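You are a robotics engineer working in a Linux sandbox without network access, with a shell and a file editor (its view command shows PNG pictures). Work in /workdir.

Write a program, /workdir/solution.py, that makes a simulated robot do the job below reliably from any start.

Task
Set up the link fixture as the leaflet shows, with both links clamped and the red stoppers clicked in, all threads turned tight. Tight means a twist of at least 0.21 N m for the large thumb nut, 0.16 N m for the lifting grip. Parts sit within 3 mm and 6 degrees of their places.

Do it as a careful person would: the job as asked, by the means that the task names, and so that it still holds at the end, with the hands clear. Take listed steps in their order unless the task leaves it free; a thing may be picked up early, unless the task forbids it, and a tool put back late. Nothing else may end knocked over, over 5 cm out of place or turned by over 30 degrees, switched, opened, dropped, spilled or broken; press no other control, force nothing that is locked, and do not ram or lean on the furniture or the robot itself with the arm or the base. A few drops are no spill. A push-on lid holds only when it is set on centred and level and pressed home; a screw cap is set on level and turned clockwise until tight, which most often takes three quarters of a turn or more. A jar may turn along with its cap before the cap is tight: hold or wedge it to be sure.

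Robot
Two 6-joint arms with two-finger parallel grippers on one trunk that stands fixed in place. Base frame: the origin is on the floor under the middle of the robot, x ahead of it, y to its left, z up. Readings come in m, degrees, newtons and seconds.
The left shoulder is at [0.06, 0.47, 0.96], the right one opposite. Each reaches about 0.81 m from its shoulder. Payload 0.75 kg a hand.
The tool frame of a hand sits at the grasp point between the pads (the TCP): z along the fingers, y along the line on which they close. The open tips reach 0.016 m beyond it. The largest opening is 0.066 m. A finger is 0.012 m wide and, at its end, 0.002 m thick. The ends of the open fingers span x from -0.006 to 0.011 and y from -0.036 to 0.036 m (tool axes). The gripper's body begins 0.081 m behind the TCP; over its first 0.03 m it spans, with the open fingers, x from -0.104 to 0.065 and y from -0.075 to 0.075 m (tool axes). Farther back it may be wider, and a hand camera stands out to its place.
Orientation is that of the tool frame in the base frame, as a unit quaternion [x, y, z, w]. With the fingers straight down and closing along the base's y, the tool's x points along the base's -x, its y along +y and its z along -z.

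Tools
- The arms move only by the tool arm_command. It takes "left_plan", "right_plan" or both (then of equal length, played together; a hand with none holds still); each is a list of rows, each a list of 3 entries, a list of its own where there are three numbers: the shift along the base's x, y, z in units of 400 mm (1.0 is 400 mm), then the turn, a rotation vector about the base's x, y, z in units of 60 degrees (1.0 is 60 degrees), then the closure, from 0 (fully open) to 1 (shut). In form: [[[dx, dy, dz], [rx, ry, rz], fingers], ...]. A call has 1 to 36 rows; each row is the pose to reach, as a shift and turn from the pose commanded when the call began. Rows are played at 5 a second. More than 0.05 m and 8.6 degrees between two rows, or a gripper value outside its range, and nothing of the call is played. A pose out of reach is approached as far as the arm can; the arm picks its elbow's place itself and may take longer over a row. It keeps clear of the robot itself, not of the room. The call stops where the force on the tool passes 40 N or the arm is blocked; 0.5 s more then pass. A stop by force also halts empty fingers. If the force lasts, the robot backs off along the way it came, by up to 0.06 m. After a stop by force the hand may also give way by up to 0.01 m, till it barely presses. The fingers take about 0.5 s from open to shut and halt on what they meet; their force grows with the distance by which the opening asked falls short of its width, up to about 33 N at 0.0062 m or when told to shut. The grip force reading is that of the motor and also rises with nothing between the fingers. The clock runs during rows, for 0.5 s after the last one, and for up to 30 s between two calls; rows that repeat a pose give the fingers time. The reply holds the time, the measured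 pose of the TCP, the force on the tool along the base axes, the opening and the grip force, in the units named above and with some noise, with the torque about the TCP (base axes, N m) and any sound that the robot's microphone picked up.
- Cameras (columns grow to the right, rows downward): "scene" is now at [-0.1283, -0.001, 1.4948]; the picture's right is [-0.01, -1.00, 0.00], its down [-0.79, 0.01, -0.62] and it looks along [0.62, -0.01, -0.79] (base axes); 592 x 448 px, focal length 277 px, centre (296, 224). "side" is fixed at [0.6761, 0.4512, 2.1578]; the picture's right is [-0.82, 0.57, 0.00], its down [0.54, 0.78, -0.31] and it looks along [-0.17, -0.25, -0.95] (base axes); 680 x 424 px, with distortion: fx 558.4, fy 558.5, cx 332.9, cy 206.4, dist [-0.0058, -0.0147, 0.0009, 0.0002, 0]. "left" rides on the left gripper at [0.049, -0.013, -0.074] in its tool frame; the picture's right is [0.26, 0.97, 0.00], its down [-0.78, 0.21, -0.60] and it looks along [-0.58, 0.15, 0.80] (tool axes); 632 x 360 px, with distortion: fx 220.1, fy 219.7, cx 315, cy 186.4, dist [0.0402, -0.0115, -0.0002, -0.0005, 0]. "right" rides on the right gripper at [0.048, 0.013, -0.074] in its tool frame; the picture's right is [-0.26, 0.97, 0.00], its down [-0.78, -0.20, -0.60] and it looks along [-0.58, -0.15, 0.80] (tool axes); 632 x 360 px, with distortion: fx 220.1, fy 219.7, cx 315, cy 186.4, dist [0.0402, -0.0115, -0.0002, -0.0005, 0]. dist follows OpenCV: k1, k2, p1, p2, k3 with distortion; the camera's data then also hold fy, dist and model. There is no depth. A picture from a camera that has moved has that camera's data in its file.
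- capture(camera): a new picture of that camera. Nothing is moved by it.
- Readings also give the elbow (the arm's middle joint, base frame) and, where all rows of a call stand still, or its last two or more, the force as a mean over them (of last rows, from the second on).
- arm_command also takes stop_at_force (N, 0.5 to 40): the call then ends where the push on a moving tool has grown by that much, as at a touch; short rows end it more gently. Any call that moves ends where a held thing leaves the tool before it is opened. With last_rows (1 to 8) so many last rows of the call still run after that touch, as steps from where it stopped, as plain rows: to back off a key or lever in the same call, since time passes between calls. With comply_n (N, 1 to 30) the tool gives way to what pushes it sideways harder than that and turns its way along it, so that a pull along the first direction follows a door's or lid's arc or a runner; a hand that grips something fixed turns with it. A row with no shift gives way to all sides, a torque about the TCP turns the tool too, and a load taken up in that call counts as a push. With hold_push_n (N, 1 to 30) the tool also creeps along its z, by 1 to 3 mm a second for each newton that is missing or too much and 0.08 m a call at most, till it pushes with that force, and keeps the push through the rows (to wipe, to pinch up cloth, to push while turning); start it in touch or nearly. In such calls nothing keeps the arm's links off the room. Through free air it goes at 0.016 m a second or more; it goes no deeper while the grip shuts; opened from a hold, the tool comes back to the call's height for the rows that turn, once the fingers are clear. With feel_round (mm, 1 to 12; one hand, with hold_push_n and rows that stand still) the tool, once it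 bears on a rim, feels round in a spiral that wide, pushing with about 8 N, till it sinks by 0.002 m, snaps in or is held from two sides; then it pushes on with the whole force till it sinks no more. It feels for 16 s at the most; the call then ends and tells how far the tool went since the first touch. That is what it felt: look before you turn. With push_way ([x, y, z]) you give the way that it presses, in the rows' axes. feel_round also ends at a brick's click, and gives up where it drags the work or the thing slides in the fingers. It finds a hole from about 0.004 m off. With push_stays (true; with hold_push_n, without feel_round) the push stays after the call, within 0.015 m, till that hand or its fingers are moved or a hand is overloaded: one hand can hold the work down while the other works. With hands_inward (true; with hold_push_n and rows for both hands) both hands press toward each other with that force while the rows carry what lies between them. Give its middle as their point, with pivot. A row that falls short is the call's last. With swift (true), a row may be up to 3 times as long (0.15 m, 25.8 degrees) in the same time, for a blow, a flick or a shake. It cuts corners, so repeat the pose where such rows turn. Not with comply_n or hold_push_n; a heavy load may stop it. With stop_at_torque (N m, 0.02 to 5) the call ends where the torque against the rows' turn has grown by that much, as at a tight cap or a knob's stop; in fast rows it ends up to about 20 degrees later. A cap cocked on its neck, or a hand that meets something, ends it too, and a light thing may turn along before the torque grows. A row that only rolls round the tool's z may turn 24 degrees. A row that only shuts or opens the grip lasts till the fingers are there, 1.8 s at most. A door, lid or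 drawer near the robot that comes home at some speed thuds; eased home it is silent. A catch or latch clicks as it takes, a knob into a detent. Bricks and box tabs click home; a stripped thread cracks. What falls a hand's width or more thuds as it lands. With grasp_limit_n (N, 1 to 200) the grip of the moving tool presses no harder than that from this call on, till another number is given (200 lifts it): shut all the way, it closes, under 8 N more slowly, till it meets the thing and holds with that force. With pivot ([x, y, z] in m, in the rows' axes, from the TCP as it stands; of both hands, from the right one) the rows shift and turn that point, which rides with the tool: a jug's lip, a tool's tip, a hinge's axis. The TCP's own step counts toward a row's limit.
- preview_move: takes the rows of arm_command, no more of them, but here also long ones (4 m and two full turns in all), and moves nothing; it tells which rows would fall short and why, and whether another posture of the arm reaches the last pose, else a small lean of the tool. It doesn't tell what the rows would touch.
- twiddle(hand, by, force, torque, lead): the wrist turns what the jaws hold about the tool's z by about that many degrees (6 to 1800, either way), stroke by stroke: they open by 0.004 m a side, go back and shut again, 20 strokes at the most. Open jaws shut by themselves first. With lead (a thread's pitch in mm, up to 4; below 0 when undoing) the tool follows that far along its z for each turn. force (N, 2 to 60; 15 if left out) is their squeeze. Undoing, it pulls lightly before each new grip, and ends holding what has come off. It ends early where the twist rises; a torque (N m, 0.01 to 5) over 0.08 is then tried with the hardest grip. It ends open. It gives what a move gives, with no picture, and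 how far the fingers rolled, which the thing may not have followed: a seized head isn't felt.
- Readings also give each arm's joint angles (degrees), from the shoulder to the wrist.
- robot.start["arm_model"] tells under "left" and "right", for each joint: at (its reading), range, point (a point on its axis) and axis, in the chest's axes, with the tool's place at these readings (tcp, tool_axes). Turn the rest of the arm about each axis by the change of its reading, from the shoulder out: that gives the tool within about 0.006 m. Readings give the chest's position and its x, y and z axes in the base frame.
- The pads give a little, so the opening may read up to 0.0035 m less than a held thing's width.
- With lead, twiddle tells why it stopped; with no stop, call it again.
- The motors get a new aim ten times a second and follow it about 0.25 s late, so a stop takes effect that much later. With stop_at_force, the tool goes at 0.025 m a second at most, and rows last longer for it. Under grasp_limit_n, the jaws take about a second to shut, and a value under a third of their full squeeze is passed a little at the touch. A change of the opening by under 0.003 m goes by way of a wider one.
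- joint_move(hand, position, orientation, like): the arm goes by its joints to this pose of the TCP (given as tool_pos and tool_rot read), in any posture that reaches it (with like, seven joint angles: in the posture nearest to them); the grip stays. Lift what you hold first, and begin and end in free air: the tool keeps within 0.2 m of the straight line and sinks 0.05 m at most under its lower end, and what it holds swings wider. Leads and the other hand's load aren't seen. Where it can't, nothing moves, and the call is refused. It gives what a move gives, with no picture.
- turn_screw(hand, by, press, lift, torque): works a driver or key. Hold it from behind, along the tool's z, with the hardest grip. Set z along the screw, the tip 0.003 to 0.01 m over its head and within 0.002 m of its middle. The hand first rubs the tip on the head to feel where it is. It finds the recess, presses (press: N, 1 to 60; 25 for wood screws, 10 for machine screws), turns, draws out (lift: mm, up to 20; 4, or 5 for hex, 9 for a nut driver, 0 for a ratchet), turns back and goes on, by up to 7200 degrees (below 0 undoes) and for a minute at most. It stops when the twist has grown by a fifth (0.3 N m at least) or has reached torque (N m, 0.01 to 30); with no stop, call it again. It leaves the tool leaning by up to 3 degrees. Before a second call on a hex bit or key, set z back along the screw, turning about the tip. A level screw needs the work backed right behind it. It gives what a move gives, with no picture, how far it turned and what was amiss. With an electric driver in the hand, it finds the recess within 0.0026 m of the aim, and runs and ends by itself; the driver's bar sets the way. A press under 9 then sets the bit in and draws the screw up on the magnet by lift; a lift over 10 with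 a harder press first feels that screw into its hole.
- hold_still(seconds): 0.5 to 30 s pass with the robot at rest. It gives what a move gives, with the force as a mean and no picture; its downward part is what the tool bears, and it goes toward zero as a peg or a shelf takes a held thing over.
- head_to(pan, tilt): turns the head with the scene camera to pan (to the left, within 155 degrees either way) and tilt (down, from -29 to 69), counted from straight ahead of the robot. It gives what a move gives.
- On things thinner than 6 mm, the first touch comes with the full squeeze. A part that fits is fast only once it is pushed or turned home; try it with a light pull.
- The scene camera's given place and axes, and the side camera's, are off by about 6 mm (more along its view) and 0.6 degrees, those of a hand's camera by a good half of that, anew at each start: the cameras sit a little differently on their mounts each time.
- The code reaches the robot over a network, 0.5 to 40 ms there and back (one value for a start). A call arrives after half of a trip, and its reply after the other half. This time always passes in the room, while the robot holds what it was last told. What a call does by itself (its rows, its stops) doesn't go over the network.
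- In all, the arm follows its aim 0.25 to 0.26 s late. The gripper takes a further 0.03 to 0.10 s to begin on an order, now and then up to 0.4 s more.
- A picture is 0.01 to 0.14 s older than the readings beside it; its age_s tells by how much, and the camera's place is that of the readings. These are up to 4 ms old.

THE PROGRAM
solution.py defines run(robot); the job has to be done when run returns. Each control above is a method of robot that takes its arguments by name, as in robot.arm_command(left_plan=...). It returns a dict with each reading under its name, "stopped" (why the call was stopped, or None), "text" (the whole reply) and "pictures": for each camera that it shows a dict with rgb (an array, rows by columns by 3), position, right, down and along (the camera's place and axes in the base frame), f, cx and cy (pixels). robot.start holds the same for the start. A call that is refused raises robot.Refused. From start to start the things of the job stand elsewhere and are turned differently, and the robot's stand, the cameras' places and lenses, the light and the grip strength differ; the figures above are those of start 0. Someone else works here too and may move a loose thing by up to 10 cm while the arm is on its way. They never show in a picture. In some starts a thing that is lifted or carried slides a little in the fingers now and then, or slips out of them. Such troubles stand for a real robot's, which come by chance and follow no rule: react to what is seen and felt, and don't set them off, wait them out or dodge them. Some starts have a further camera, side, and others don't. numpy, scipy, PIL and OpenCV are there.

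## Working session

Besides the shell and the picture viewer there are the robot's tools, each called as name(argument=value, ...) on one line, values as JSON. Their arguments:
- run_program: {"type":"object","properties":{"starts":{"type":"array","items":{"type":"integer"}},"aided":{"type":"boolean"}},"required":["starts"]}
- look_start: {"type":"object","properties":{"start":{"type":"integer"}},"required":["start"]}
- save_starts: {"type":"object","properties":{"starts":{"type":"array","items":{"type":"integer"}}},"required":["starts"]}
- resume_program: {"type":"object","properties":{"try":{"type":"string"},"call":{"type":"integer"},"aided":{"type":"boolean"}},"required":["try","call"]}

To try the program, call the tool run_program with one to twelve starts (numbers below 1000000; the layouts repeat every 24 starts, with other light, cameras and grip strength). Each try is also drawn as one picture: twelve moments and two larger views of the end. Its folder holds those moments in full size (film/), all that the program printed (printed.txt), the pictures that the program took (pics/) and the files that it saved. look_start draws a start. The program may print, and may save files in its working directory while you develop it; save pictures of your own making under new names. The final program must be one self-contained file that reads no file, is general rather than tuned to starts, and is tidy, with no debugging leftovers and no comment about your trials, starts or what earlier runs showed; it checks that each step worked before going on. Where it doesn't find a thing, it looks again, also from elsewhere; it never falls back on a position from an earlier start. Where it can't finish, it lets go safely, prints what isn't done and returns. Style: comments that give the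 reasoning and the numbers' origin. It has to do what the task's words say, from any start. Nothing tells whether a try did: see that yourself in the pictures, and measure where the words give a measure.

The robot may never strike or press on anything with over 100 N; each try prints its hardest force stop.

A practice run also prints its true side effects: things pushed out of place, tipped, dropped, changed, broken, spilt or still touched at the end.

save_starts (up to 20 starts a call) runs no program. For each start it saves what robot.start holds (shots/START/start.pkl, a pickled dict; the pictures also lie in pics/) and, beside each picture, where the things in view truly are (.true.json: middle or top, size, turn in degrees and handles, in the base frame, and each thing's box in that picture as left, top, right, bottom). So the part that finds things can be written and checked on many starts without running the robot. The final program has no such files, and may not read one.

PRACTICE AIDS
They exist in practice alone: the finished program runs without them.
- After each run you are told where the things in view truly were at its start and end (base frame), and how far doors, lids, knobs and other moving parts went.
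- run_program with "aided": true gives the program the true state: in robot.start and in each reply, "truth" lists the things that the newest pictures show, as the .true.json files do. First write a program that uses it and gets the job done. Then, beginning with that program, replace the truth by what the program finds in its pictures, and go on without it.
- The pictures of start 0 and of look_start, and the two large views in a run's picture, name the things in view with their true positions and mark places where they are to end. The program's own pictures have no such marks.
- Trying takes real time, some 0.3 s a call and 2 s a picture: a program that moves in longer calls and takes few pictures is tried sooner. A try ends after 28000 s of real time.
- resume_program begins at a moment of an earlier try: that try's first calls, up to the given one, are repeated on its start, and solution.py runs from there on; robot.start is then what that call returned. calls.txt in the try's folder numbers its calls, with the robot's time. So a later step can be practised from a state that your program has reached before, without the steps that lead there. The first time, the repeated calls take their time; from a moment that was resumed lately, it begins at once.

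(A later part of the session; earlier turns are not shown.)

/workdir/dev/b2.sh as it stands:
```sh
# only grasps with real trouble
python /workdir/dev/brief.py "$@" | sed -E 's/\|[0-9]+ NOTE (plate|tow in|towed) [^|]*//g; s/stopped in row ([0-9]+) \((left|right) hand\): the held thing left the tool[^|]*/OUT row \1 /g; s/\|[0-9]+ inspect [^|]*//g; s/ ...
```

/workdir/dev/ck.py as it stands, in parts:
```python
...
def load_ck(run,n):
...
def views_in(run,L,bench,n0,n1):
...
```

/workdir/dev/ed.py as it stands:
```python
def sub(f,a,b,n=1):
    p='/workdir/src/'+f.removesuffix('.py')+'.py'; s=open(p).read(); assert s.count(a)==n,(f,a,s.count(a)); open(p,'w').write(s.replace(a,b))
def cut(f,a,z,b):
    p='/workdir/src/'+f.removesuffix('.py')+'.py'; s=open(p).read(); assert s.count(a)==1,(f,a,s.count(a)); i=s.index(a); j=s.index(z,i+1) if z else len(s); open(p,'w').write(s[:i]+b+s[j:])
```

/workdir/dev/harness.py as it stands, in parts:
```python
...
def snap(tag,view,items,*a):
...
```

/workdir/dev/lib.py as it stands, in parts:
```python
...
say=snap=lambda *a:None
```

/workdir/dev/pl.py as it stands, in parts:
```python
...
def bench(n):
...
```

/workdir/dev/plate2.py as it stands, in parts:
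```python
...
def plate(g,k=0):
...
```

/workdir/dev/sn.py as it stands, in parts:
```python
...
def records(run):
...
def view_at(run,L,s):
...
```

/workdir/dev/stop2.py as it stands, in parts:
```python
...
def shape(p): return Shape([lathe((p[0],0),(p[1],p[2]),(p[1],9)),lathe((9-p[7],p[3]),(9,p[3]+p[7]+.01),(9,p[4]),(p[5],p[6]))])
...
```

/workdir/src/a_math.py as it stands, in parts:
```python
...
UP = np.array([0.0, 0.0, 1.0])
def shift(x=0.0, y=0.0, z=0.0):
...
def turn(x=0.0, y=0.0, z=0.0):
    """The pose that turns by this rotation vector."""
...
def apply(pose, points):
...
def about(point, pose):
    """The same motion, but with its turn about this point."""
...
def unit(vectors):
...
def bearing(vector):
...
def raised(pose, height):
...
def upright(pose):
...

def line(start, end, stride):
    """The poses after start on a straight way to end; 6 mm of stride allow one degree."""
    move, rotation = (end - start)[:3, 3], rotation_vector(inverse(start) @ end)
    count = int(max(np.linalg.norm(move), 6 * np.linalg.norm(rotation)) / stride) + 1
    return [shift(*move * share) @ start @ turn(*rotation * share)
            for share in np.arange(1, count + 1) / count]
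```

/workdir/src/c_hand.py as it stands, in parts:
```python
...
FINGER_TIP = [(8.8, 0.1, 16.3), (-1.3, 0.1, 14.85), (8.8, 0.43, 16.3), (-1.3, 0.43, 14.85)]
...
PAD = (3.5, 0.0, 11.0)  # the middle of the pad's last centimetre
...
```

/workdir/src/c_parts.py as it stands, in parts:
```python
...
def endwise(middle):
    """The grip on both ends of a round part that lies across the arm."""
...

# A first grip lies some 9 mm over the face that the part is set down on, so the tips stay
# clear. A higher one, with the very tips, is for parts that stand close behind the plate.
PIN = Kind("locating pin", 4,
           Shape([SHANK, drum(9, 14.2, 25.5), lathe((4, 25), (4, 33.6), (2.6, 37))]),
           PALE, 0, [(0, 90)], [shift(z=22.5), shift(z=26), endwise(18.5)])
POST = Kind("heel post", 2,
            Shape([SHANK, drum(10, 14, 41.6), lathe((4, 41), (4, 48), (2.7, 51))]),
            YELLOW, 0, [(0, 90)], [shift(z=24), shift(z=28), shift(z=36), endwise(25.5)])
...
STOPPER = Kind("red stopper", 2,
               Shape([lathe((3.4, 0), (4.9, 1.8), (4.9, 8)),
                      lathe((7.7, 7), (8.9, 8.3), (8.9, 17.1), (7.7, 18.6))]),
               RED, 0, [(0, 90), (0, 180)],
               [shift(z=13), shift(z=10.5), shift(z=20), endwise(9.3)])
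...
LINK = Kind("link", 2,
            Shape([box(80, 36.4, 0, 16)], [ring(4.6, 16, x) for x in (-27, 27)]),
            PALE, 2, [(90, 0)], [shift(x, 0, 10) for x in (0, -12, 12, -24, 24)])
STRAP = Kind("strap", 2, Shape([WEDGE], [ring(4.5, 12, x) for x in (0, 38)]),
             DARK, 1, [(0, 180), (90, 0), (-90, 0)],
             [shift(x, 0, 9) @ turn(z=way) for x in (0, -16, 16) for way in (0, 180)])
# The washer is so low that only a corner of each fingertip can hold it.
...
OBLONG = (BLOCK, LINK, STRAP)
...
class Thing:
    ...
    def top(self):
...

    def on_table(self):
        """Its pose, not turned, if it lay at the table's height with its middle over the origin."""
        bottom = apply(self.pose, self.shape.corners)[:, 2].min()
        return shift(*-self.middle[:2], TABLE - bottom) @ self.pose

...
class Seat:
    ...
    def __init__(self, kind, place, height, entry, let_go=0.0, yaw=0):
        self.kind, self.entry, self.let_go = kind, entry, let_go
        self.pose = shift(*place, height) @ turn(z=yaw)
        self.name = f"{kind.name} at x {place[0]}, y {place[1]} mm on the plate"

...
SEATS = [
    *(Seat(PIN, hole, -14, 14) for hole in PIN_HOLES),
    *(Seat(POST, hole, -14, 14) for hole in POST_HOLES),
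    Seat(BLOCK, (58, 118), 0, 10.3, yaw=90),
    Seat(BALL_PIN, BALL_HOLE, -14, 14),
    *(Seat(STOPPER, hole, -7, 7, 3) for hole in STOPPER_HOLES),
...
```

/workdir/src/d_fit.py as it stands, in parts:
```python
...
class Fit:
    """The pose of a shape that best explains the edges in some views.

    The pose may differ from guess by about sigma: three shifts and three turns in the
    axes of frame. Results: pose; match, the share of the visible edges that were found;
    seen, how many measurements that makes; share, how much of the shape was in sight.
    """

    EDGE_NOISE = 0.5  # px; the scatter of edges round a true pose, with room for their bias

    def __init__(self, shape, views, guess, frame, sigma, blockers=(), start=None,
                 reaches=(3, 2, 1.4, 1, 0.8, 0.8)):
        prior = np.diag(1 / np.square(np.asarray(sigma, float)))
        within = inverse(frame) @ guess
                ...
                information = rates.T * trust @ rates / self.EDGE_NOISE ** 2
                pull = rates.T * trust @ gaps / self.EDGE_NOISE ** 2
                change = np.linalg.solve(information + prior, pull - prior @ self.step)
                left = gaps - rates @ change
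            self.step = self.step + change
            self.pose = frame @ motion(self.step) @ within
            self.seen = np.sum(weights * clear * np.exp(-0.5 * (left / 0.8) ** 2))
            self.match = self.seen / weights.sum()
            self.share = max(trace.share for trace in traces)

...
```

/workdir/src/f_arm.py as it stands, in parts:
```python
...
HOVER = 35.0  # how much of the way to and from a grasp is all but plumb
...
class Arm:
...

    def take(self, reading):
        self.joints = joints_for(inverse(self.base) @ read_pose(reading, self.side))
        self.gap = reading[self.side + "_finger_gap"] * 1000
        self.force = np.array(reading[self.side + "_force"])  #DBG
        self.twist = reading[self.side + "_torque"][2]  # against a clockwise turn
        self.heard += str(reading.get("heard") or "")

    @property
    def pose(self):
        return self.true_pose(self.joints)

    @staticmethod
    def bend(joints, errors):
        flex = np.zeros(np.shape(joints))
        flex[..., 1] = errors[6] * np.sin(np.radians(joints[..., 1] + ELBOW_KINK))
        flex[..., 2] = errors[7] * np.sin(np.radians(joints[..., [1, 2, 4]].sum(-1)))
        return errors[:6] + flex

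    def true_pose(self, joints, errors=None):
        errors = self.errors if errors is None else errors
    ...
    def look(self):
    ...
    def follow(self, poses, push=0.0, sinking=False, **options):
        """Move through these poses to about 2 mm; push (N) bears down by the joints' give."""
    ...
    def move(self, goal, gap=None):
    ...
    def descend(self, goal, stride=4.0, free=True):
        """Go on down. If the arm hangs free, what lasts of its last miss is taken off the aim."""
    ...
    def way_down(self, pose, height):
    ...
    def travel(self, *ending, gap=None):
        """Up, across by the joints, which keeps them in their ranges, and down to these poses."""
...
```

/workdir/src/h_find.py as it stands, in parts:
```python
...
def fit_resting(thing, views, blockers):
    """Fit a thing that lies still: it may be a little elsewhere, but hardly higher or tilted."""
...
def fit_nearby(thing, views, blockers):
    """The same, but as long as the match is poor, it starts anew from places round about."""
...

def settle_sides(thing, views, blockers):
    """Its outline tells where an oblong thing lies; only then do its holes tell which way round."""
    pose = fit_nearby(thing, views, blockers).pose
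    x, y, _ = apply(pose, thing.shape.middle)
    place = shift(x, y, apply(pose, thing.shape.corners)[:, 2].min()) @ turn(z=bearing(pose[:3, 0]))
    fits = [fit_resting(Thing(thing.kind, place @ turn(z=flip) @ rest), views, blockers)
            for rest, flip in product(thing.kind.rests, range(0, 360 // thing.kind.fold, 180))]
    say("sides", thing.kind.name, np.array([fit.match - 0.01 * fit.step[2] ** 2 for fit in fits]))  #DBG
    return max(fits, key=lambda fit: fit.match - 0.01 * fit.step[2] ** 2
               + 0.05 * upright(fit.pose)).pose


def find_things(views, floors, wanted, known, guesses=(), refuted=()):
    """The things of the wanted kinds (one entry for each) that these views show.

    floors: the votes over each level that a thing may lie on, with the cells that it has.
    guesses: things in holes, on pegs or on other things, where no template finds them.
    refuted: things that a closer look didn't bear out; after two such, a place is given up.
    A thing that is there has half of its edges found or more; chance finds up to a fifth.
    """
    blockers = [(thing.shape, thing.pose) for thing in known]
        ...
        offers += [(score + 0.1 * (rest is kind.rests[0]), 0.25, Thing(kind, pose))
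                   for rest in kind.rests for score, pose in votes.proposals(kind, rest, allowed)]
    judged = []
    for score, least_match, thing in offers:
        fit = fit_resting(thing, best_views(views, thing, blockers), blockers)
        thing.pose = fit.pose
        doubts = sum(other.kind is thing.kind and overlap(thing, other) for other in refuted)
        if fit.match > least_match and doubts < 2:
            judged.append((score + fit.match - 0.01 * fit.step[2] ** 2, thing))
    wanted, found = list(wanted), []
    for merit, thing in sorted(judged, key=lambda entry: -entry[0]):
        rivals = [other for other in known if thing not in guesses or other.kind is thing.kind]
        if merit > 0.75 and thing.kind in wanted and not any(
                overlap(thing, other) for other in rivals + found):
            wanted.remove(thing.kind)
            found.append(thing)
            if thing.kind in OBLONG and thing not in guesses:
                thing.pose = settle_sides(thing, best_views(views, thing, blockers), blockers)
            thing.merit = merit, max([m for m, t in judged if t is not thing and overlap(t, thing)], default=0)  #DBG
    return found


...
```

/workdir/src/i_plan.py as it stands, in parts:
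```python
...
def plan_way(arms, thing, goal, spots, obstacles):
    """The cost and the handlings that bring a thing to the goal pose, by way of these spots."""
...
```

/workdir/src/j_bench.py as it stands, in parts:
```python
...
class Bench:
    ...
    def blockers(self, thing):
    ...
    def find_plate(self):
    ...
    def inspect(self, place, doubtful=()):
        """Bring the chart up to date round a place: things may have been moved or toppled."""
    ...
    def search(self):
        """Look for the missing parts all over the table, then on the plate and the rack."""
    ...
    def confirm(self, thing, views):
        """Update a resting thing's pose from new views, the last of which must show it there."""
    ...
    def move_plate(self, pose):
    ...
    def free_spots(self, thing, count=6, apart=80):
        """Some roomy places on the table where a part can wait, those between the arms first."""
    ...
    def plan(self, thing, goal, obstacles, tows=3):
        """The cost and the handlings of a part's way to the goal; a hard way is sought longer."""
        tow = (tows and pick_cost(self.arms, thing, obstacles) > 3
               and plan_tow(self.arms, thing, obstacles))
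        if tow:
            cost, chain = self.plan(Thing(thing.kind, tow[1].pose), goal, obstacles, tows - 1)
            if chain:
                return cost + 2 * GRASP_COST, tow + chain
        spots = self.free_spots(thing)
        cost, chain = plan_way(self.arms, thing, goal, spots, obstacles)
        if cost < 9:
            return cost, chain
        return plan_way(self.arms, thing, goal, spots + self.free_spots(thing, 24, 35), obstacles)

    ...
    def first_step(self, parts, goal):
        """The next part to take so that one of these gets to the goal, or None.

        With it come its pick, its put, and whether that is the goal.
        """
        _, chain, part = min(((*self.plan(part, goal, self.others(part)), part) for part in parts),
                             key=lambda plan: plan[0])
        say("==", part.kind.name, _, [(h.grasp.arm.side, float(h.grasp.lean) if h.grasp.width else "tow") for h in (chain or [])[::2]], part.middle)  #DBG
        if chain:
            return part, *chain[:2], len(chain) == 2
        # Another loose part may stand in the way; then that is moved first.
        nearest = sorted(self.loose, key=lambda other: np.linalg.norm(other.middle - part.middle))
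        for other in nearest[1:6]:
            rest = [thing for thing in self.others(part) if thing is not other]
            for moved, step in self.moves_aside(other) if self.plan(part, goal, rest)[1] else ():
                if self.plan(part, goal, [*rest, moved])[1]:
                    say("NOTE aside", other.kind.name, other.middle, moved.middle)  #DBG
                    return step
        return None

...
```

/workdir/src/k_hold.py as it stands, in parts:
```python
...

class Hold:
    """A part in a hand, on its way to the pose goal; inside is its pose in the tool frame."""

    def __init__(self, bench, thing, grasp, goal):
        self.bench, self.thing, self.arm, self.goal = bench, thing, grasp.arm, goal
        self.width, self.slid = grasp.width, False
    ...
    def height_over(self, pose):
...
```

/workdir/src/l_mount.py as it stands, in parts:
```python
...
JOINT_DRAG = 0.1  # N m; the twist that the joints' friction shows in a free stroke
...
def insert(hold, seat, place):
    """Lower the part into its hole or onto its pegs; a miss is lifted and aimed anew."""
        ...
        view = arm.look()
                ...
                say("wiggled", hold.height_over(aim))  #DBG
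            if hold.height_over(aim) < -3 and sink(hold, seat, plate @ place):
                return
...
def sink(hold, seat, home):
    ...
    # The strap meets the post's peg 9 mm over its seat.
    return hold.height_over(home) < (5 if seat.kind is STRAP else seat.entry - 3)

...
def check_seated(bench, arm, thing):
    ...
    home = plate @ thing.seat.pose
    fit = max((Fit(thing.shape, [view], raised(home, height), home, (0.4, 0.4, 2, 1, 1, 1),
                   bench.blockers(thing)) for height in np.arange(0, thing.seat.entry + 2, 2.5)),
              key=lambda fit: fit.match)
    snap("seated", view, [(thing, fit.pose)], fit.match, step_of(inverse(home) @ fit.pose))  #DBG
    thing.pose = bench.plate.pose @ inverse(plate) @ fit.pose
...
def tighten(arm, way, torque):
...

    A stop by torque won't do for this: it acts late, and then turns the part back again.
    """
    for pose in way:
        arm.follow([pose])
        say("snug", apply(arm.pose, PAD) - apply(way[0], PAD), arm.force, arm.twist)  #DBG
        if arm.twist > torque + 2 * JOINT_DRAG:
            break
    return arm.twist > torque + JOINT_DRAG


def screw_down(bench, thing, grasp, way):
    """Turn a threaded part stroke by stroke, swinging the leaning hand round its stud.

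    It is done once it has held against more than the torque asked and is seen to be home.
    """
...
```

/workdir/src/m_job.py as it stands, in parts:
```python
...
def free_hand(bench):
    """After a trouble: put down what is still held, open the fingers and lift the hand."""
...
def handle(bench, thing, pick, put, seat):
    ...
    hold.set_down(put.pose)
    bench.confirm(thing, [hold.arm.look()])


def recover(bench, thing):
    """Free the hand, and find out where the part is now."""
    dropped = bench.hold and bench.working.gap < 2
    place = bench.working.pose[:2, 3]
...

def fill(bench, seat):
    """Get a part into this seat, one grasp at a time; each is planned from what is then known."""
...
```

View /workdir/pics/a.png

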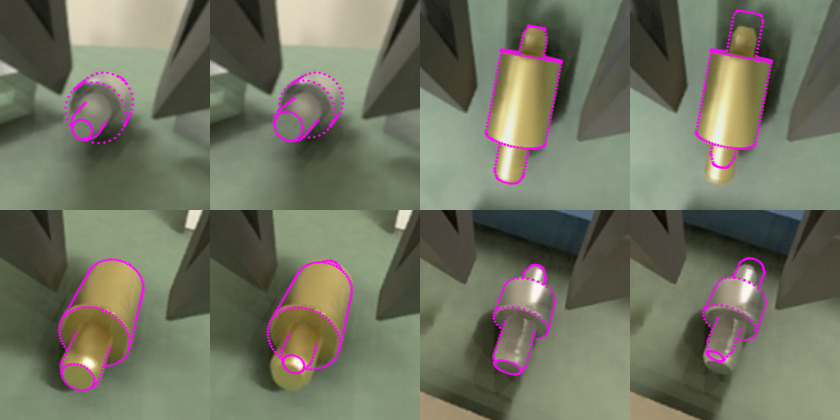

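```bash
cd /workdir; cat > /tmp/e6.py <<'EOF'
import sys; sys.path.insert(0,'/workdir/dev')
from ed import *
# direction of lying parts
cut('h_find','def settle_sides(','def find_things(','''def settle_sides(thing, views, blockers):
    """Its outline tells where a long thing lies; only then do finer edges tell which way round."""
    pose = fit_nearby(thing, views, blockers).pose
    middle = apply(pose, thing.shape.middle)
    place = (shift(*middle[:2], apply(pose, thing.shape.corners)[:, 2].min())
             @ turn(z=bearing(pose[:3, 0])))
    sides = [place @ rest for rest in thing.kind.rests] if thing.kind in OBLONG else [pose]
    fits = [fit_resting(Thing(thing.kind, about(middle, turn(z=flip)) @ side), views, blockers)
            for side, flip in product(sides, (0, 180))]
    say("sides", thing.kind.name, np.array([fit.match - 0.01 * fit.step[2] ** 2 for fit in fits]))  #DBG
    return max(fits, key=lambda fit: fit.match - 0.01 * fit.step[2] ** 2
               + 0.05 * upright(fit.pose)).pose


''')
sub('h_find','if thing.kind in OBLONG and thing not in guesses:','if (thing.kind in OBLONG or lying(thing.pose)) and thing not in guesses:')
sub('a_math','''def line(''','''def lying(pose):
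    return abs(pose[2, 2]) < 0.5


def line(''')
sub('h_find','''            judged.append((score + fit.match - 0.01 * fit.step[2] ** 2, thing))
''','''            # A scrap of a thing at a picture's border would match any straight edge.
            judged.append(((score + fit.match) * min(fit.share, 1) - 0.01 * fit.step[2] ** 2, thing))
            say("offer", thing.kind.name, thing.middle, thing.pose[2, 2], score, fit.match, fit.share) if len(views) < 4 else 0  #DBG
''')
sub('d_fit','self.share = max(trace.share','self.share = sum(trace.share')
sub('d_fit','share, how much of the shape was in sight.','share, how much of the shape was in sight,\n    summed over the views.')
# upside down in the seat
cut('l_mount','''    fit = max((Fit(thing.shape, [view], raised(home''','''    snap("seated"''','''    guesses = [raised(home, height) for height in np.arange(0, thing.seat.entry + 2, 2.5)]
    if thing.kind in (PIN, POST):  # their pegs would fit the hole too
        guesses += [guess @ about(thing.shape.middle, turn(x=180)) for guess in guesses[1:3]]
    fit = max((Fit(thing.shape, [view], guess, home, (0.4, 0.4, 2, 1, 1, 1), bench.blockers(thing))
               for guess in guesses), key=lambda fit: fit.match + 0.05 * upright(fit.pose))
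''')
sub('c_parts','[shift(z=22.5), shift(z=26), endwise(18.5)]','[shift(z=22.5), shift(z=26), shift(z=16.5), endwise(18.5)]')
# on edge
sub('c_parts','''[shift(x, 0, 10) for x in (0, -12, 12, -24, 24)])''','''[shift(x, 0, 10) for x in (0, -12, 12, -24, 24)] + flatwise(8))''')
sub('c_parts','''             [shift(x, 0, 9) @ turn(z=way) for x in (0, -16, 16) for way in (0, 180)])''','''             [shift(x, 0, 9) @ turn(z=way) for x in (0, -16, 16) for way in (0, 180)] + flatwise(6))''')
sub('c_parts','''# A first grip lies''','''def flatwise(middle):
    """The two grips on both faces of a flat part that stands on its edge."""
    return [endwise(middle) @ turn(z=way) for way in (0, 180)]


# A first grip lies''')
sub('c_parts','''    def on_table(self):''','''    @property
    def on_edge(self):
        return self.kind in (LINK, STRAP) and lying(self.pose)

    def on_table(self):''')
sub('j_bench','''        tow = (tows and pick_cost''','''        if thing.on_edge:  # it only goes to a free spot, where it is tipped over
            poses = [shift(*spot) @ turn(z=yaw) @ thing.on_table()
                     for spot, yaw in product(self.free_spots(thing), range(0, 360, 30))]
            return min((plan_way(self.arms, thing, pose, [], obstacles) for pose in poses),
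                       key=lambda plan: plan[0], default=(np.inf, None))
        tow = (tows and pick_cost''')
sub('j_bench','return part, *chain[:2], len(chain) == 2','return part, *chain[:2], len(chain) == 2 and not part.on_edge')
sub('k_hold','''class Hold:''','''def tip_over(bench, thing, grasp):
    """Push a part that stands on its edge flat, with one fingertip just under its top."""
    arm, tool = grasp.arm, thing.pose @ grasp.tool
    tool = raised(tool, thing.top - 5 - apply(tool, FINGER_TIP)[:, 2].min())
    # With 12 mm on either side, it falls clear of the other finger after 10 to 15 mm more.
    arm.travel(*arm.way_down(tool, 8), gap=grasp.width + 24)
    arm.descend(tool)
    arm.follow(line(tool, shift(*2 * UP - 33 * thing.pose[:3, 2]) @ tool, 4))
    say("NOTE tipped", (arm.pose - arm.aim)[:3, 3])  #DBG
    arm.move(raised(arm.pose, HOVER))
    bench.inspect(thing.middle[:2], [thing])


class Hold:''')
sub('m_job','''    bench.confirm(thing, [hold.arm.look()])
''','''    bench.confirm(thing, [hold.arm.look()])
    if thing.on_edge:
        tip_over(bench, thing, put.grasp)
''')
cut('m_job','''    dropped = bench.hold''','def fill(','''    arm, places = bench.working, [thing.middle[:2]]
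    if bench.hold and arm.gap < 2:
        # It fell somewhere on its way; the hand has gone on by up to 120 mm since.
        way = arm.pose[:2, 3] - places[0]
        places.insert(0, arm.pose[:2, 3] - unit(way) * min(np.linalg.norm(way), 70))
    arm.shunned.append(arm.pose)
    free_hand(bench)
    if bench.plate_lost:
        bench.move_plate(bench.find_plate())
    bench.inspect(places[0], [thing])
    if thing.kind in bench.missing and np.linalg.norm(places[-1] - places[0]) > 50:
        bench.inspect(places[-1])
    if thing.kind in bench.missing:
        bench.search()


''')
# peak twist
cut('l_mount','''    A stop by torque won't do''','def screw_down(','''    A stop by torque won't do for this: it acts late, and then turns the part back again.
    Weak pads ratchet over the knurls, so it is the highest twist that counts.
    """
    peak = 0.0
    for pose in way:
        arm.follow([pose])
        say("snug", apply(arm.pose, PAD) - apply(way[0], PAD), arm.force, arm.twist)  #DBG
        peak = max(peak, arm.twist)
        if peak > torque + 2 * JOINT_DRAG:
            break
    return peak > torque + JOINT_DRAG


''')
# stopper's bite
sub('l_mount','if hold.height_over(aim) < -3 and sink','if hold.height_over(aim) < -seat.bite and sink')
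sub('l_mount','else seat.entry - 3)','else seat.entry - seat.bite)')
sub('c_parts','''        self.pose = shift(*place, height) @ turn(z=yaw)
''','''        # A chamfer lets a part sink by 1.8 mm, the stopper's catch by 3 to 4 mm.
        self.bite = 2.4 if kind is STOPPER else 3.0
        self.pose = shift(*place, height) @ turn(z=yaw)
''')
EOF
python /tmp/e6.py; cd dev; export OMP_NUM_THREADS=1; cat > v5.py <<'EOF'
from ck import *
lib.say=lambda *a: print('  ',*[round(x,2) if isinstance(x,float) else x for x in a]) if a[0] in('offer','sides','==','NOTE aside') else 0
for run,n0,n,kind in (('022_start27',311,329,STRAP),('022_start35',104,121,PIN)):
    L=records(run); b=load_ck(run,n0); V=views_in(run,L,b,n-5,n); b.look_round=lambda p:V
    l=[l for l in open(f'/workdir/runs/{run}/say.txt') if l.startswith(f'{n} ') and ' inspect ' in l][0]; place=np.array(l.split('[')[1].split(']')[0].split(),float)
    o={STRAP:(473,-286),PIN:(396,463)}[kind]; th=min(b.loose,key=lambda t:np.linalg.norm(t.middle[:2]-o))
    b.inspect(place,[th]); t=b.things[-1]; print(t.kind.name,t.middle,t.pose[:3,2])
    if kind is STRAP:
        s=b.first_step([t],b.plate.pose@SEATS[12].pose); print(s and (s[2].pose[:3,3],s[3]))
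for run in ('022_start35','022_start24','022_start55'):
  L=records(run)
  for s in [l for l in L if l.get('snap')=='seated' and l['items'][0][0] in('locating pin','heel post')]:
    b=load_ck(run,s['n']); k,p=s['items'][0]; th=min(b.things,key=lambda t:np.linalg.norm((t.pose-p)[:3,3])); v=view_at(run,L,s)
    home=[l for l in L if l.get('snap')=='plate' and l['n']==s['n']][0]['items'][0][1]@th.seat.pose
    G=[raised(home,h) for h in (0,2.5,5)]; G+=[g@about(th.shape.middle,turn(x=180)) for g in G[1:3]]
    m=[Fit(th.shape,[v],g,home,(.4,.4,2,1,1,1),b.blockers(th)).match for g in G]; print(s['n'],k[-4:],'%.2f/%.2f'%(max(m[:3]),max(m[3:])),end='; ')
  print()
EOF
python v5.py
```

```text
   offer strap [ 473.27 -265.54  746.65] 1.0 0.82 0.35 1.5
   offer strap [ 473.36 -265.41  746.7 ] 1.0 0.82 0.36 1.4
   offer strap [ 385.72 -168.2   741.74] 1.0 0.53 0.39 1.22
   offer strap [ 470.63 -261.91  745.35] -1.0 0.72 0.26 1.53
   offer strap [ 465.58 -259.59  752.88] -1.0 0.72 0.31 1.52
   offer strap [ 385.73 -168.34  741.74] -1.0 0.42 0.44 1.37
   offer strap [ 315.5  -177.69  746.3 ] -1.0 0.39 0.25 1.17
   offer strap [312.93 -55.21 752.02] 0.07 0.6 0.62 0.76
   offer strap [312.86 -58.5  751.79] -0.07 0.6 0.62 0.75
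   offer strap [312.96  -2.38 752.11] 0.07 0.45 0.48 1.11
   offer strap [313.16  -1.96 751.98] -0.05 0.45 0.33 1.11
   offer strap [ 465.48 -257.61  752.55] 0.0 0.73 0.28 1.54
   offer strap [ 465.35 -257.13  752.54] -0.0 0.73 0.31 1.51
   offer strap [312.93 -61.72 751.97] 0.07 0.61 0.6 0.66
   offer strap [312.89 -62.85 751.91] -0.07 0.61 0.6 0.7
   offer strap [312.95  -3.95 751.94] 0.07 0.45 0.44 1.11
   offer strap [312.98  -2.83 752.28] -0.06 0.45 0.48 1.0
   offer strap [497.53   7.06 775.49] -0.0 0.3 0.25 0.22
   offer strap [488.95   2.14 774.65] -0.0 0.31 0.39 0.62
   offer strap [ 383.72 -166.96  748.53] 1.0 0.5 0.28 2.11
   offer strap [ 384.27 -166.44  747.15] 1.0 0.5 0.3 1.95
   offer strap [ 384.22 -166.43  747.29] -1.0 0.39 0.34 2.13
   offer strap [ 384.2  -164.64  747.42] -1.0 0.39 0.34 2.14
   sides strap [0.36 0.35 0.27 0.32 0.32 0.85 0.74 0.41]
strap [ 469.41 -261.55  751.41] [ 0.64 -0.77  0.01]
   == strap 3.74 [('right', -165.0)] [ 469.41 -261.55  751.41]
(array([384.8 ,   3.25, 752.46]), False)
   offer locating pin [440.58 408.11 748.75] -0.0 0.86 0.29 2.71
   offer locating pin [441.18 412.15 748.36] 0.0 0.86 0.28 2.78
   offer locating pin [504.6  351.13 749.12] -0.0 0.5 0.32 1.25
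   offer locating pin [504.5  350.91 749.23] -0.0 0.5 0.31 1.27
   sides locating pin [0.37 0.29]
locating pin [443.43 410.45 748.9 ] [-0.64  0.77 -0.01]
87  pin 0.79/0.46; 104  pin 0.78/0.46; 138  pin 0.72/0.39; 161  pin 0.57/0.64; 180 post 0.55/0.39; 199 post 0.77/0.50; 
87  pin 0.79/0.44; 104  pin 0.83/0.46; 122  pin 0.79/0.43; 139  pin 0.80/0.49; 159 post 0.82/0.58; 179 post 0.74/0.42; 
87  pin 0.78/0.46; 104  pin 0.76/0.45; 121  pin 0.72/0.41; 150  pin 0.75/0.47; 167 post 0.79/0.44; 184 post 0.75/0.50; 
```

```bash
cd /workdir; ls; ls src; wc -l src/*; ls runs | tail -20; cat build.py
```

```text
build.py
dev
pics
runs
shots
solution.py
src
start0
a_math.py
b_shape.py
c_hand.py
c_parts.py
d_fit.py
e_kin.py
f_arm.py
g_plate.py
h_find.py
i_plan.py
j_bench.py
k_hold.py
l_mount.py
m_job.py
   108 src/a_math.py
    90 src/b_shape.py
    53 src/c_hand.py
   190 src/c_parts.py
   177 src/d_fit.py
    60 src/e_kin.py
   252 src/f_arm.py
    79 src/g_plate.py
   174 src/h_find.py
   188 src/i_plan.py
   334 src/j_bench.py
   184 src/k_hold.py
   206 src/l_mount.py
    96 src/m_job.py
  2191 total
020_start25
020_start31
020_start37
020_start43
021_start26
021_start28
021_start33
021_start36
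021_start38
021_start40
021_start44
021_start49
022_start24
022_start27
022_start35
022_start39
022_start41
022_start42
022_start55
022_start61
import sys,glob,base64,re
src=''.join(open(f).read() for f in sorted(glob.glob('/workdir/src/[a-y]_*.py')))
if sys.argv[1]=='final':
    out=''.join(l for l in src.splitlines(True) if '#DBG' not in l).rstrip()+'\n'
else:
    res=None
    if len(sys.argv)>2: res=(int(sys.argv[3]),base64.b64encode(open(f'/workdir/runs/{sys.argv[2]}/ck_{sys.argv[3]}.pkl','rb').read()).decode())
    out=src+f'RESUME={res!r}\n'+open('/workdir/dev/harness.py').read()+open(f'/workdir/dev/{sys.argv[1]}.py').read()
compile(out,'solution.py','exec'); open('/workdir/solution.py','w').write(out); print(len(out.splitlines()),'lines')
```

```bash
cd /workdir; cat src/a_math.py src/b_shape.py src/c_hand.py src/c_parts.py
```

```text
"""Set up the link fixture as its leaflet shows.

The leaflet's order is: four locating pins, two heel posts, the setting block and the datum
ball pin, two red stoppers (clicked in), two links, two straps, two washers, two thumb nuts
and two lifting grips (both kinds turned tight).

The arms' readings are off by millimetres and degrees, far more than a pin's play in its
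hole. So each arm first calibrates itself with its hand camera against the plate, and the
same pictures chart the table. Then, for each seat:
  - a grasp is planned from the chart, with a change of hands or a tow where reach needs it;
  - the part is looked at again just before the fingers close, since it may have been moved;
  - over the seat, one picture gives both the held part and the plate, so errors cancel;
  - the part is lowered, and its depth tells whether it went in;
  - a last look, a snap or the twist tells whether the step is done.
A step that goes wrong ends with a look round, and is planned anew from what that shows.
"""

from itertools import product

import cv2
import numpy as np
from scipy.optimize import least_squares
from scipy.spatial import ConvexHull
from scipy.spatial.transform import Rotation

# ----------------------------------------------------------------------------
# Geometry. Lengths are in mm and angles in degrees; a pose is a 4 x 4 matrix.
# ----------------------------------------------------------------------------

UP = np.array([0.0, 0.0, 1.0])


def shift(x=0.0, y=0.0, z=0.0):
    pose = np.eye(4)
    pose[:3, 3] = x, y, z
    return pose


def turn(x=0.0, y=0.0, z=0.0):
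    """The pose that turns by this rotation vector."""
    pose = np.eye(4)
    pose[:3, :3] = cv2.Rodrigues(np.radians([x, y, z]))[0]
    return pose


def inverse(pose):
    back = np.eye(4)
    back[:3, :3] = pose[:3, :3].T
    back[:3, 3] = -pose[:3, 3] @ pose[:3, :3]
    return back


def apply(pose, points):
    return np.asarray(points, float) @ pose[:3, :3].T + pose[:3, 3]


def rotation_vector(pose):
    return Rotation.from_matrix(pose[:3, :3]).as_rotvec(degrees=True)


def motion(step):
    """The pose for six numbers: a shift, then a rotation vector."""
    return shift(*step[:3]) @ turn(*step[3:])


def step_of(pose):
    return np.r_[pose[:3, 3], rotation_vector(pose)]


def about(point, pose):
    """The same motion, but with its turn about this point."""
    return shift(*point) @ pose @ shift(*-np.asarray(point, float))


def unit(vectors):
    vectors = np.asarray(vectors, float)
    return vectors / (np.linalg.norm(vectors, axis=-1, keepdims=True) + 1e-12)


def bearing(vector):
    return np.degrees(np.arctan2(vector[1], vector[0]))


angle_between = lambda a, b: np.degrees(np.arccos(np.clip(unit(a) @ unit(b), -1, 1)))  #DBG
def wrap(angle, period=360.0):
    return (angle + period / 2) % period - period / 2


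def raised(pose, height):
    return shift(z=height) @ pose


def upright(pose):
    return pose[2, 2] > 0.95


def lying(pose):
    return abs(pose[2, 2]) < 0.5


def line(start, end, stride):
    """The poses after start on a straight way to end; 6 mm of stride allow one degree."""
    move, rotation = (end - start)[:3, 3], rotation_vector(inverse(start) @ end)
    count = int(max(np.linalg.norm(move), 6 * np.linalg.norm(rotation)) / stride) + 1
    return [shift(*move * share) @ start @ turn(*rotation * share)
            for share in np.arange(1, count + 1) / count]


# ----------------------------------------------------------------------------
# Shapes: unions of convex pieces, with points strung along their edges.
# ----------------------------------------------------------------------------

def ring(radius, z, x=0.0, y=0.0, count=32):
    angles = np.arange(count) * 2 * np.pi / count
    return np.c_[x + radius * np.cos(angles), y + radius * np.sin(angles), np.full(count, z)]


def lathe(*profile, x=0.0, y=0.0):
    """The corners of a turned piece, from its (radius, height) pairs."""
    return np.vstack([ring(radius, z, x, y) for radius, z in profile])


def box(length, width, bottom, top):
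    return np.array([(x * length / 2, y * width / 2, z)
                     for x in (-1, 1) for y in (-1, 1) for z in (bottom, top)])


class Shape:
    """Convex pieces, plus marks: closed level lines such as the rims of holes.

    A mark is seen from above if its points run anticlockwise, else from below.
    """

    def __init__(self, pieces, marks=(), spacing=1.2):
        self.pieces = [np.asarray(piece, float) for piece in pieces]
        self.corners = np.vstack(self.pieces)
        self.middle = (self.corners.min(0) + self.corners.max(0)) / 2
        self.radius = np.linalg.norm(self.corners - self.middle, axis=1).max()
        self.planes = []
        rows = []

        def string(a, b, face, other, outward):
            length = np.linalg.norm(b - a)
            count = max(1, round(length / spacing))
            for along in (np.arange(count) + 0.5) / count:
                rows.append(np.r_[a + (b - a) * along, (b - a) / length, face, other,
                                  outward, length / count])

        for piece in self.pieces:
            hull = ConvexHull(piece)
            self.planes.append(np.unique(hull.equations.round(5), axis=0))
            normals = hull.equations[:, :3]
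            for face, k in zip(*np.nonzero(hull.neighbors > np.arange(len(normals))[:, None])):
                other = hull.neighbors[face, k]
                if normals[face] @ normals[other] < 0.99999:
                    a, b = piece[np.delete(hull.simplices[face], k)]
                    string(a, b, normals[face], normals[other], normals[face] + normals[other])
        solid_rows = len(rows)
        for mark in marks:
            normal = unit(np.cross(mark[1] - mark[0], mark[2] - mark[1]))
            for a, b in zip(mark, np.roll(mark, -1, axis=0)):
                string(a, b, normal, normal, np.cross(normal, b - a))
        rows = np.array(rows)
        self.points, self.tangents, self.faces, self.others = np.split(rows[:, :12], 4, axis=1)
        self.outward, self.lengths = unit(rows[:, 12:15]), rows[:, 15]
        marked = np.arange(len(rows)) >= solid_rows
        # Faces that meet at over 50 degrees are lit differently enough to show their edge.
        self.sharp = (np.sum(self.faces * self.others, axis=1) < 0.64) | marked

    def distance(self, points):
        """How far these points lie outside the shape; too small near its corners."""
        return np.min([(points @ planes[:, :3].T + planes[:, 3]).max(1)
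                       for planes in self.planes], axis=0)

    def hides(self, points, eye, margin=0.0):
        """Which points lie behind or in this shape, grown by margin (all in its frame)."""
        hidden = np.zeros(len(points), bool)
        rays = points - eye
        nearest = np.clip(rays @ (self.middle - eye) / np.sum(rays * rays, axis=1), 0, 1)
        miss = np.linalg.norm(eye + rays * nearest[:, None] - self.middle, axis=1)
        near = np.flatnonzero(miss < self.radius + 2 * abs(margin))
        for planes in self.planes if len(near) else ():
            rate = rays[near] @ planes[:, :3].T + 1e-12
            cut = (margin - planes[:, :3] @ eye - planes[:, 3]) / rate
            enters = np.where(rate < 0, cut, 0).max(1).clip(0, None)
            leaves = np.where(rate > 0, cut, 1).min(1).clip(None, 1)
            hidden[near] |= enters < leaves
        return hidden

    def edges_seen(self, eye):
        """The numbers of the points that eye sees on the outline and on sharp edges."""
        sight = eye - self.points
        front = np.sum(sight * self.faces, axis=1) > 0
        other = np.sum(sight * self.others, axis=1) > 0
        seen = np.flatnonzero((front != other) | (front & self.sharp))
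        return seen[~self.hides(self.points[seen], eye, -0.02)]


# ----------------------------------------------------------------------------
# The gripper, in its tool frame. The finger's corners were triangulated from
# the hand cameras at several openings; y counts from the finger's inner tip.
# ----------------------------------------------------------------------------

FINGER_TIP = [(8.8, 0.1, 16.3), (-1.3, 0.1, 14.85), (8.8, 0.43, 16.3), (-1.3, 0.43, 14.85)]
FINGER_WAIST = [(-20.3, 5.4, -38.7), (19.3, 5.7, -38.7), (19.3, 26.4, -38.7), (-14, 26.4, -38.7)]
FINGER_KNEE = [(x, y, z) for y in (6.3, 29) for x, z in
               ((20, -41), (24, -44.5), (27, -48), (28, -52), (26.5, -57), (12, -81), (-32, -81))]
WIDEST = 66.0
PAD = (3.5, 0.0, 11.0)  # the middle of the pad's last centimetre


def crate(*spans):
    """Points on the faces of a box, too close together for a stud to pass between them."""
    ticks = [np.linspace(low, high, int((high - low) / 7) + 2) for low, high in spans]
    grid = np.stack(np.meshgrid(*ticks), -1).reshape(-1, 3)
    return grid[np.any(grid[..., None] == spans, axis=(1, 2))]


# The body as one hand's camera shows the other: rail, camera (two boxes), bracket, wrist.
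BODY = np.vstack([crate((-22, 22), (-77, 77), (-103, -76)),
                  crate((18, 58), (-27, 27), (-95, -72)), crate((58, 66), (-27, 27), (-95, -82)),
                  crate((-115, -22), (-24, 24), (-142, -96)),
                  crate((-42, 42), (-42, 42), (-200, -135))])


def both_fingers(pieces, gap):
    return [(np.array(piece) + (0, gap / 2, 0)) * (1, side, 1)
            for piece in pieces for side in (1, -1)]


def finger_outline(gap):
    """The fingers' straight outer edges, by which a hand's camera is located."""
    shape = Shape(both_fingers([FINGER_TIP + FINGER_WAIST], gap))
    x, _, z = shape.points.T
    shape.lengths[(z < -38) | ((z < -23) & (x > 6))] = 0  # these run into or behind the knee
    shape.sharp[:] = False
    return shape


def finger_bulk(gap):
    pieces = [FINGER_TIP + FINGER_WAIST, FINGER_WAIST + FINGER_KNEE]
    return Shape(both_fingers(pieces, gap), spacing=100)


ONE_FINGER = Shape([FINGER_TIP + FINGER_WAIST, FINGER_WAIST + FINGER_KNEE], spacing=3).points


def hand_points(gap):
    return np.vstack([*both_fingers([ONE_FINGER], gap), BODY])


# ----------------------------------------------------------------------------
# The fixture and its parts. Sizes were measured by fitting these shapes to
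# close-up pictures; a part's frame lies under its middle when it stands upright.
# ----------------------------------------------------------------------------

TABLE = 740.0
PLATE_SIZE = (160.0, 296.0, 20.0)
PLATE_TOP = TABLE + 23  # it stands on low feet
PIN_HOLES = [(-43, -25), (-43, 25), (-43, -79), (-43, 79)]
POST_HOLES = [(38, -52), (38, 52)]
STOPPER_HOLES = [(-58, -127), (-58, 127)]
BALL_HOLE = (58, -122)
TALL_STUDS = [(0, -52), (0, 52)]
SHORT_STUDS = [(0, -127), (0, 127)]
DOWELS = [(58, 107), (58, 129)]


def drum(radius, bottom, top):
    return lathe((radius, bottom), (radius, top))


PLATE = Shape(
    [box(*PLATE_SIZE[:2], -PLATE_SIZE[2], 0)]
    + [lathe((3.6, -1), (3.6, 57.5), (2.4, 60), x=x, y=y) for x, y in TALL_STUDS]
    + [lathe((4, -1), (4, 9), (2.8, 11.4), x=x, y=y) for x, y in SHORT_STUDS]
    + [lathe((3.1, -1), (3.1, 6.5), (1.9, 10.3), x=x, y=y) for x, y in DOWELS],
    [ring(5, 0, x, y, 24) for x, y in [*PIN_HOLES, *POST_HOLES, *STOPPER_HOLES, BALL_HOLE]]
    + [np.array([(-77.5, -60, 0.2), (-72.4, -60, 0.2), (-72.4, 60, 0.2), (-77.5, 60, 0.2)])],
    spacing=2.5)

SHANK = lathe((4, 0), (4.9, 1.8), (4.9, 15))
BALL = lathe(*[(8.1 * np.cos(angle), 42.9 + 8.1 * np.sin(angle))
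               for angle in np.radians(np.arange(-78.75, 90, 11.25))])
WEDGE = [(x, y, z) for y in (-12, 12)
         for x, z in ((49.8, 0), (49.8, 12), (-34, 12), (-52.3, 4.5), (-52.3, 0))]

COLOURS = GREEN, PALE, DARK, YELLOW, RED, BLUE = range(6)  # brass counts as yellow


class Kind:
    """A sort of thing.

    fold: how many turns about its z leave it the same, 0 for any.
    rests: the turns (about x, y) from upright in which it can lie still.
    grips: where the pads may hold it, as poses whose y is the line on which they close.
    """

    def __init__(self, name, count, shape, colour, fold, rests=(), grips=(), pad=PAD):
        self.name, self.count, self.shape, self.fold = name, count, shape, fold
        self.colour, self.grips, self.pad = colour, grips, pad
        self.rests = []
        for tilt in [(0, 0), *rests]:
            x, y, _ = apply(turn(*tilt), shape.middle)
            self.rests.append(shift(-x, -y, -apply(turn(*tilt), shape.corners)[:, 2].min())
                              @ turn(*tilt))


def endwise(middle):
    """The grip on both ends of a round part that lies across the arm."""
    return shift(z=middle) @ turn(x=90)


def flatwise(middle):
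    """The two grips on both faces of a flat part that stands on its edge."""
    return [endwise(middle) @ turn(z=way) for way in (0, 180)]


# A first grip lies some 9 mm over the face that the part is set down on, so the tips stay
# clear. A higher one, with the very tips, is for parts that stand close behind the plate.
PIN = Kind("locating pin", 4,
           Shape([SHANK, drum(9, 14.2, 25.5), lathe((4, 25), (4, 33.6), (2.6, 37))]),
           PALE, 0, [(0, 90)], [shift(z=22.5), shift(z=26), shift(z=16.5), endwise(18.5)])
POST = Kind("heel post", 2,
            Shape([SHANK, drum(10, 14, 41.6), lathe((4, 41), (4, 48), (2.7, 51))]),
            YELLOW, 0, [(0, 90)], [shift(z=24), shift(z=28), shift(z=36), endwise(25.5)])
BALL_PIN = Kind("datum ball pin", 1,
                Shape([SHANK, drum(9, 14.3, 26.2), drum(2.8, 25, 40), BALL]),
                PALE, 0, [(0, 92)], [shift(z=22.8), shift(z=26.5), endwise(25.5)])
STOPPER = Kind("red stopper", 2,
               Shape([lathe((3.4, 0), (4.9, 1.8), (4.9, 8)),
                      lathe((7.7, 7), (8.9, 8.3), (8.9, 17.1), (7.7, 18.6))]),
               RED, 0, [(0, 90), (0, 180)],
               [shift(z=13), shift(z=10.5), shift(z=20), endwise(9.3)])
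BLOCK = Kind("setting block", 1,
             Shape([box(40, 25, 0, 25)], [ring(3.4, 25, x) for x in (-11, 11)]),
             YELLOW, 2, [(90, 0)], [shift(z=12), shift(z=12) @ turn(z=90)])
LINK = Kind("link", 2,
            Shape([box(80, 36.4, 0, 16)], [ring(4.6, 16, x) for x in (-27, 27)]),
            PALE, 2, [(90, 0)], [shift(x, 0, 10) for x in (0, -12, 12, -24, 24)] + flatwise(8))
STRAP = Kind("strap", 2, Shape([WEDGE], [ring(4.5, 12, x) for x in (0, 38)]),
             DARK, 1, [(0, 180), (90, 0), (-90, 0)],
             [shift(x, 0, 9) @ turn(z=way) for x in (0, -16, 16) for way in (0, 180)] + flatwise(6))
# The washer is so low that only a corner of each fingertip can hold it.
WASHER = Kind("washer", 2, Shape([drum(11.5, 0, 5)], [ring(4.5, 5)]),
              PALE, 0, [], [shift(z=-1.5), shift(z=3.4)], pad=(6.0, 0.0, 14.0))
NUT = Kind("thumb nut", 2, Shape([drum(15, 5, 16), drum(9, 0, 6)], [ring(4.3, 16)]),
           YELLOW, 0, [(0, 90), (0, 180)], [shift(z=11.5), shift(z=8), endwise(8)])
GRIP = Kind("lifting grip", 2,
            Shape([lathe((15, 35.2), (15, 46.5), (12.2, 50)), drum(10, 1, 36),
                   drum(10.8, 0, 11.3)]),
            DARK, 0, [(0, 83), (0, 180)], [shift(z=41), endwise(25)])
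PARTS = [PIN, POST, BALL_PIN, STOPPER, BLOCK, LINK, STRAP, WASHER, NUT, GRIP]
HEAVY = (BLOCK, LINK, STRAP, GRIP)  # 0.1 to 0.25 kg, by their size and metal
TOW_HOLES = {LINK: (-27, 27), STRAP: (0, 38)}
OBLONG = (BLOCK, LINK, STRAP)
STUBBY = (STOPPER, NUT)  # from afar their outline doesn't tell which way they lie

# These stay where they are. The washers wait on the two pegs of the stand.
FIXTURE = Kind("plate", 1, PLATE, BLUE, 1)
RACK = Kind("rack", 1, Shape([box(144, 144, 0, 18)], spacing=2.5), PALE, 4)
STAND = Kind("washer stand", 1, Shape([box(94, 40, 0, 8)], spacing=2.5), PALE, 2)
STAND_PEGS = [shift(x, 0, 16) for x in (-28, 28)]
FULL_STAND = Kind("washer stand with its washers", 1, Shape(
    STAND.shape.pieces + [apply(peg, WASHER.shape.corners) for peg in STAND_PEGS], spacing=2.5),
    PALE, 2)


class Thing:
    def __init__(self, kind, pose):
        self.kind, self.shape, self.pose = kind, kind.shape, pose
        self.seat = None

    @property
    def middle(self):
        return apply(self.pose, self.shape.middle)

    @property
    def top(self):
        return apply(self.pose, self.shape.corners)[:, 2].max()

    @property
    def on_edge(self):
        return self.kind in (LINK, STRAP) and lying(self.pose)

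    def on_table(self):
        """Its pose, not turned, if it lay at the table's height with its middle over the origin."""
        bottom = apply(self.pose, self.shape.corners)[:, 2].min()
        return shift(*-self.middle[:2], TABLE - bottom) @ self.pose

    def distance(self, points):
        """The least distance of these points from the thing; negative if one is inside."""
        local = apply(inverse(self.pose), points)
        near = np.all((local > self.shape.corners.min(0) - 40)
                      & (local < self.shape.corners.max(0) + 40), axis=1)
        return self.shape.distance(local[near]).min(initial=40.0)

    def gaps(self, places, z):
        """How far each of these (x, y) places lies outside the thing, at the height z."""
        points = np.insert(places, 2, z, axis=-1).reshape(-1, 3)
        return self.shape.distance(apply(inverse(self.pose), points)).reshape(places.shape[:-1])


class Seat:
    """A part's place on the plate.

    entry: how far over it the part meets its hole or peg. let_go: how far over it the fingers
    open, because a thread begins there or because their tips would touch down.
    """

    def __init__(self, kind, place, height, entry, let_go=0.0, yaw=0):
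        self.kind, self.entry, self.let_go = kind, entry, let_go
        # A chamfer lets a part sink by 1.8 mm, the stopper's catch by 3 to 4 mm.
        self.bite = 2.4 if kind is STOPPER else 3.0
        self.pose = shift(*place, height) @ turn(z=yaw)
        self.name = f"{kind.name} at x {place[0]}, y {place[1]} mm on the plate"

    def holds(self, thing, plate):
        """Whether this thing sits here, at least as deep as it goes by its own weight."""
        pose = inverse(plate @ self.pose) @ thing.pose
        askew = thing.kind.fold and abs(wrap(bearing(pose[:3, 0]), 360 / thing.kind.fold)) > 6
        highest = {STOPPER: 6, NUT: 9, GRIP: 7}.get(self.kind, 2.2)  # over a catch or thread
        return (thing.kind is self.kind and upright(pose) and not askew
                and np.linalg.norm(pose[:2, 3]) < 3 and pose[2, 3] < highest)


# The leaflet's steps 2 to 10, in its order.
SEATS = [
    *(Seat(PIN, hole, -14, 14) for hole in PIN_HOLES),
    *(Seat(POST, hole, -14, 14) for hole in POST_HOLES),
    Seat(BLOCK, (58, 118), 0, 10.3, yaw=90),
    Seat(BALL_PIN, BALL_HOLE, -14, 14),
    *(Seat(STOPPER, hole, -7, 7, 3) for hole in STOPPER_HOLES),
    *(Seat(LINK, (-43, y), 12, 11, yaw=90) for _, y in TALL_STUDS),
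    *(Seat(STRAP, stud, 28, 32) for stud in TALL_STUDS),
    *(Seat(WASHER, stud, 40, 20, 10) for stud in TALL_STUDS),
    *(Seat(NUT, stud, 45, 15, 5) for stud in TALL_STUDS),
    *(Seat(GRIP, stud, 0, 11.4, 4.5) for stud in SHORT_STUDS),
]
```

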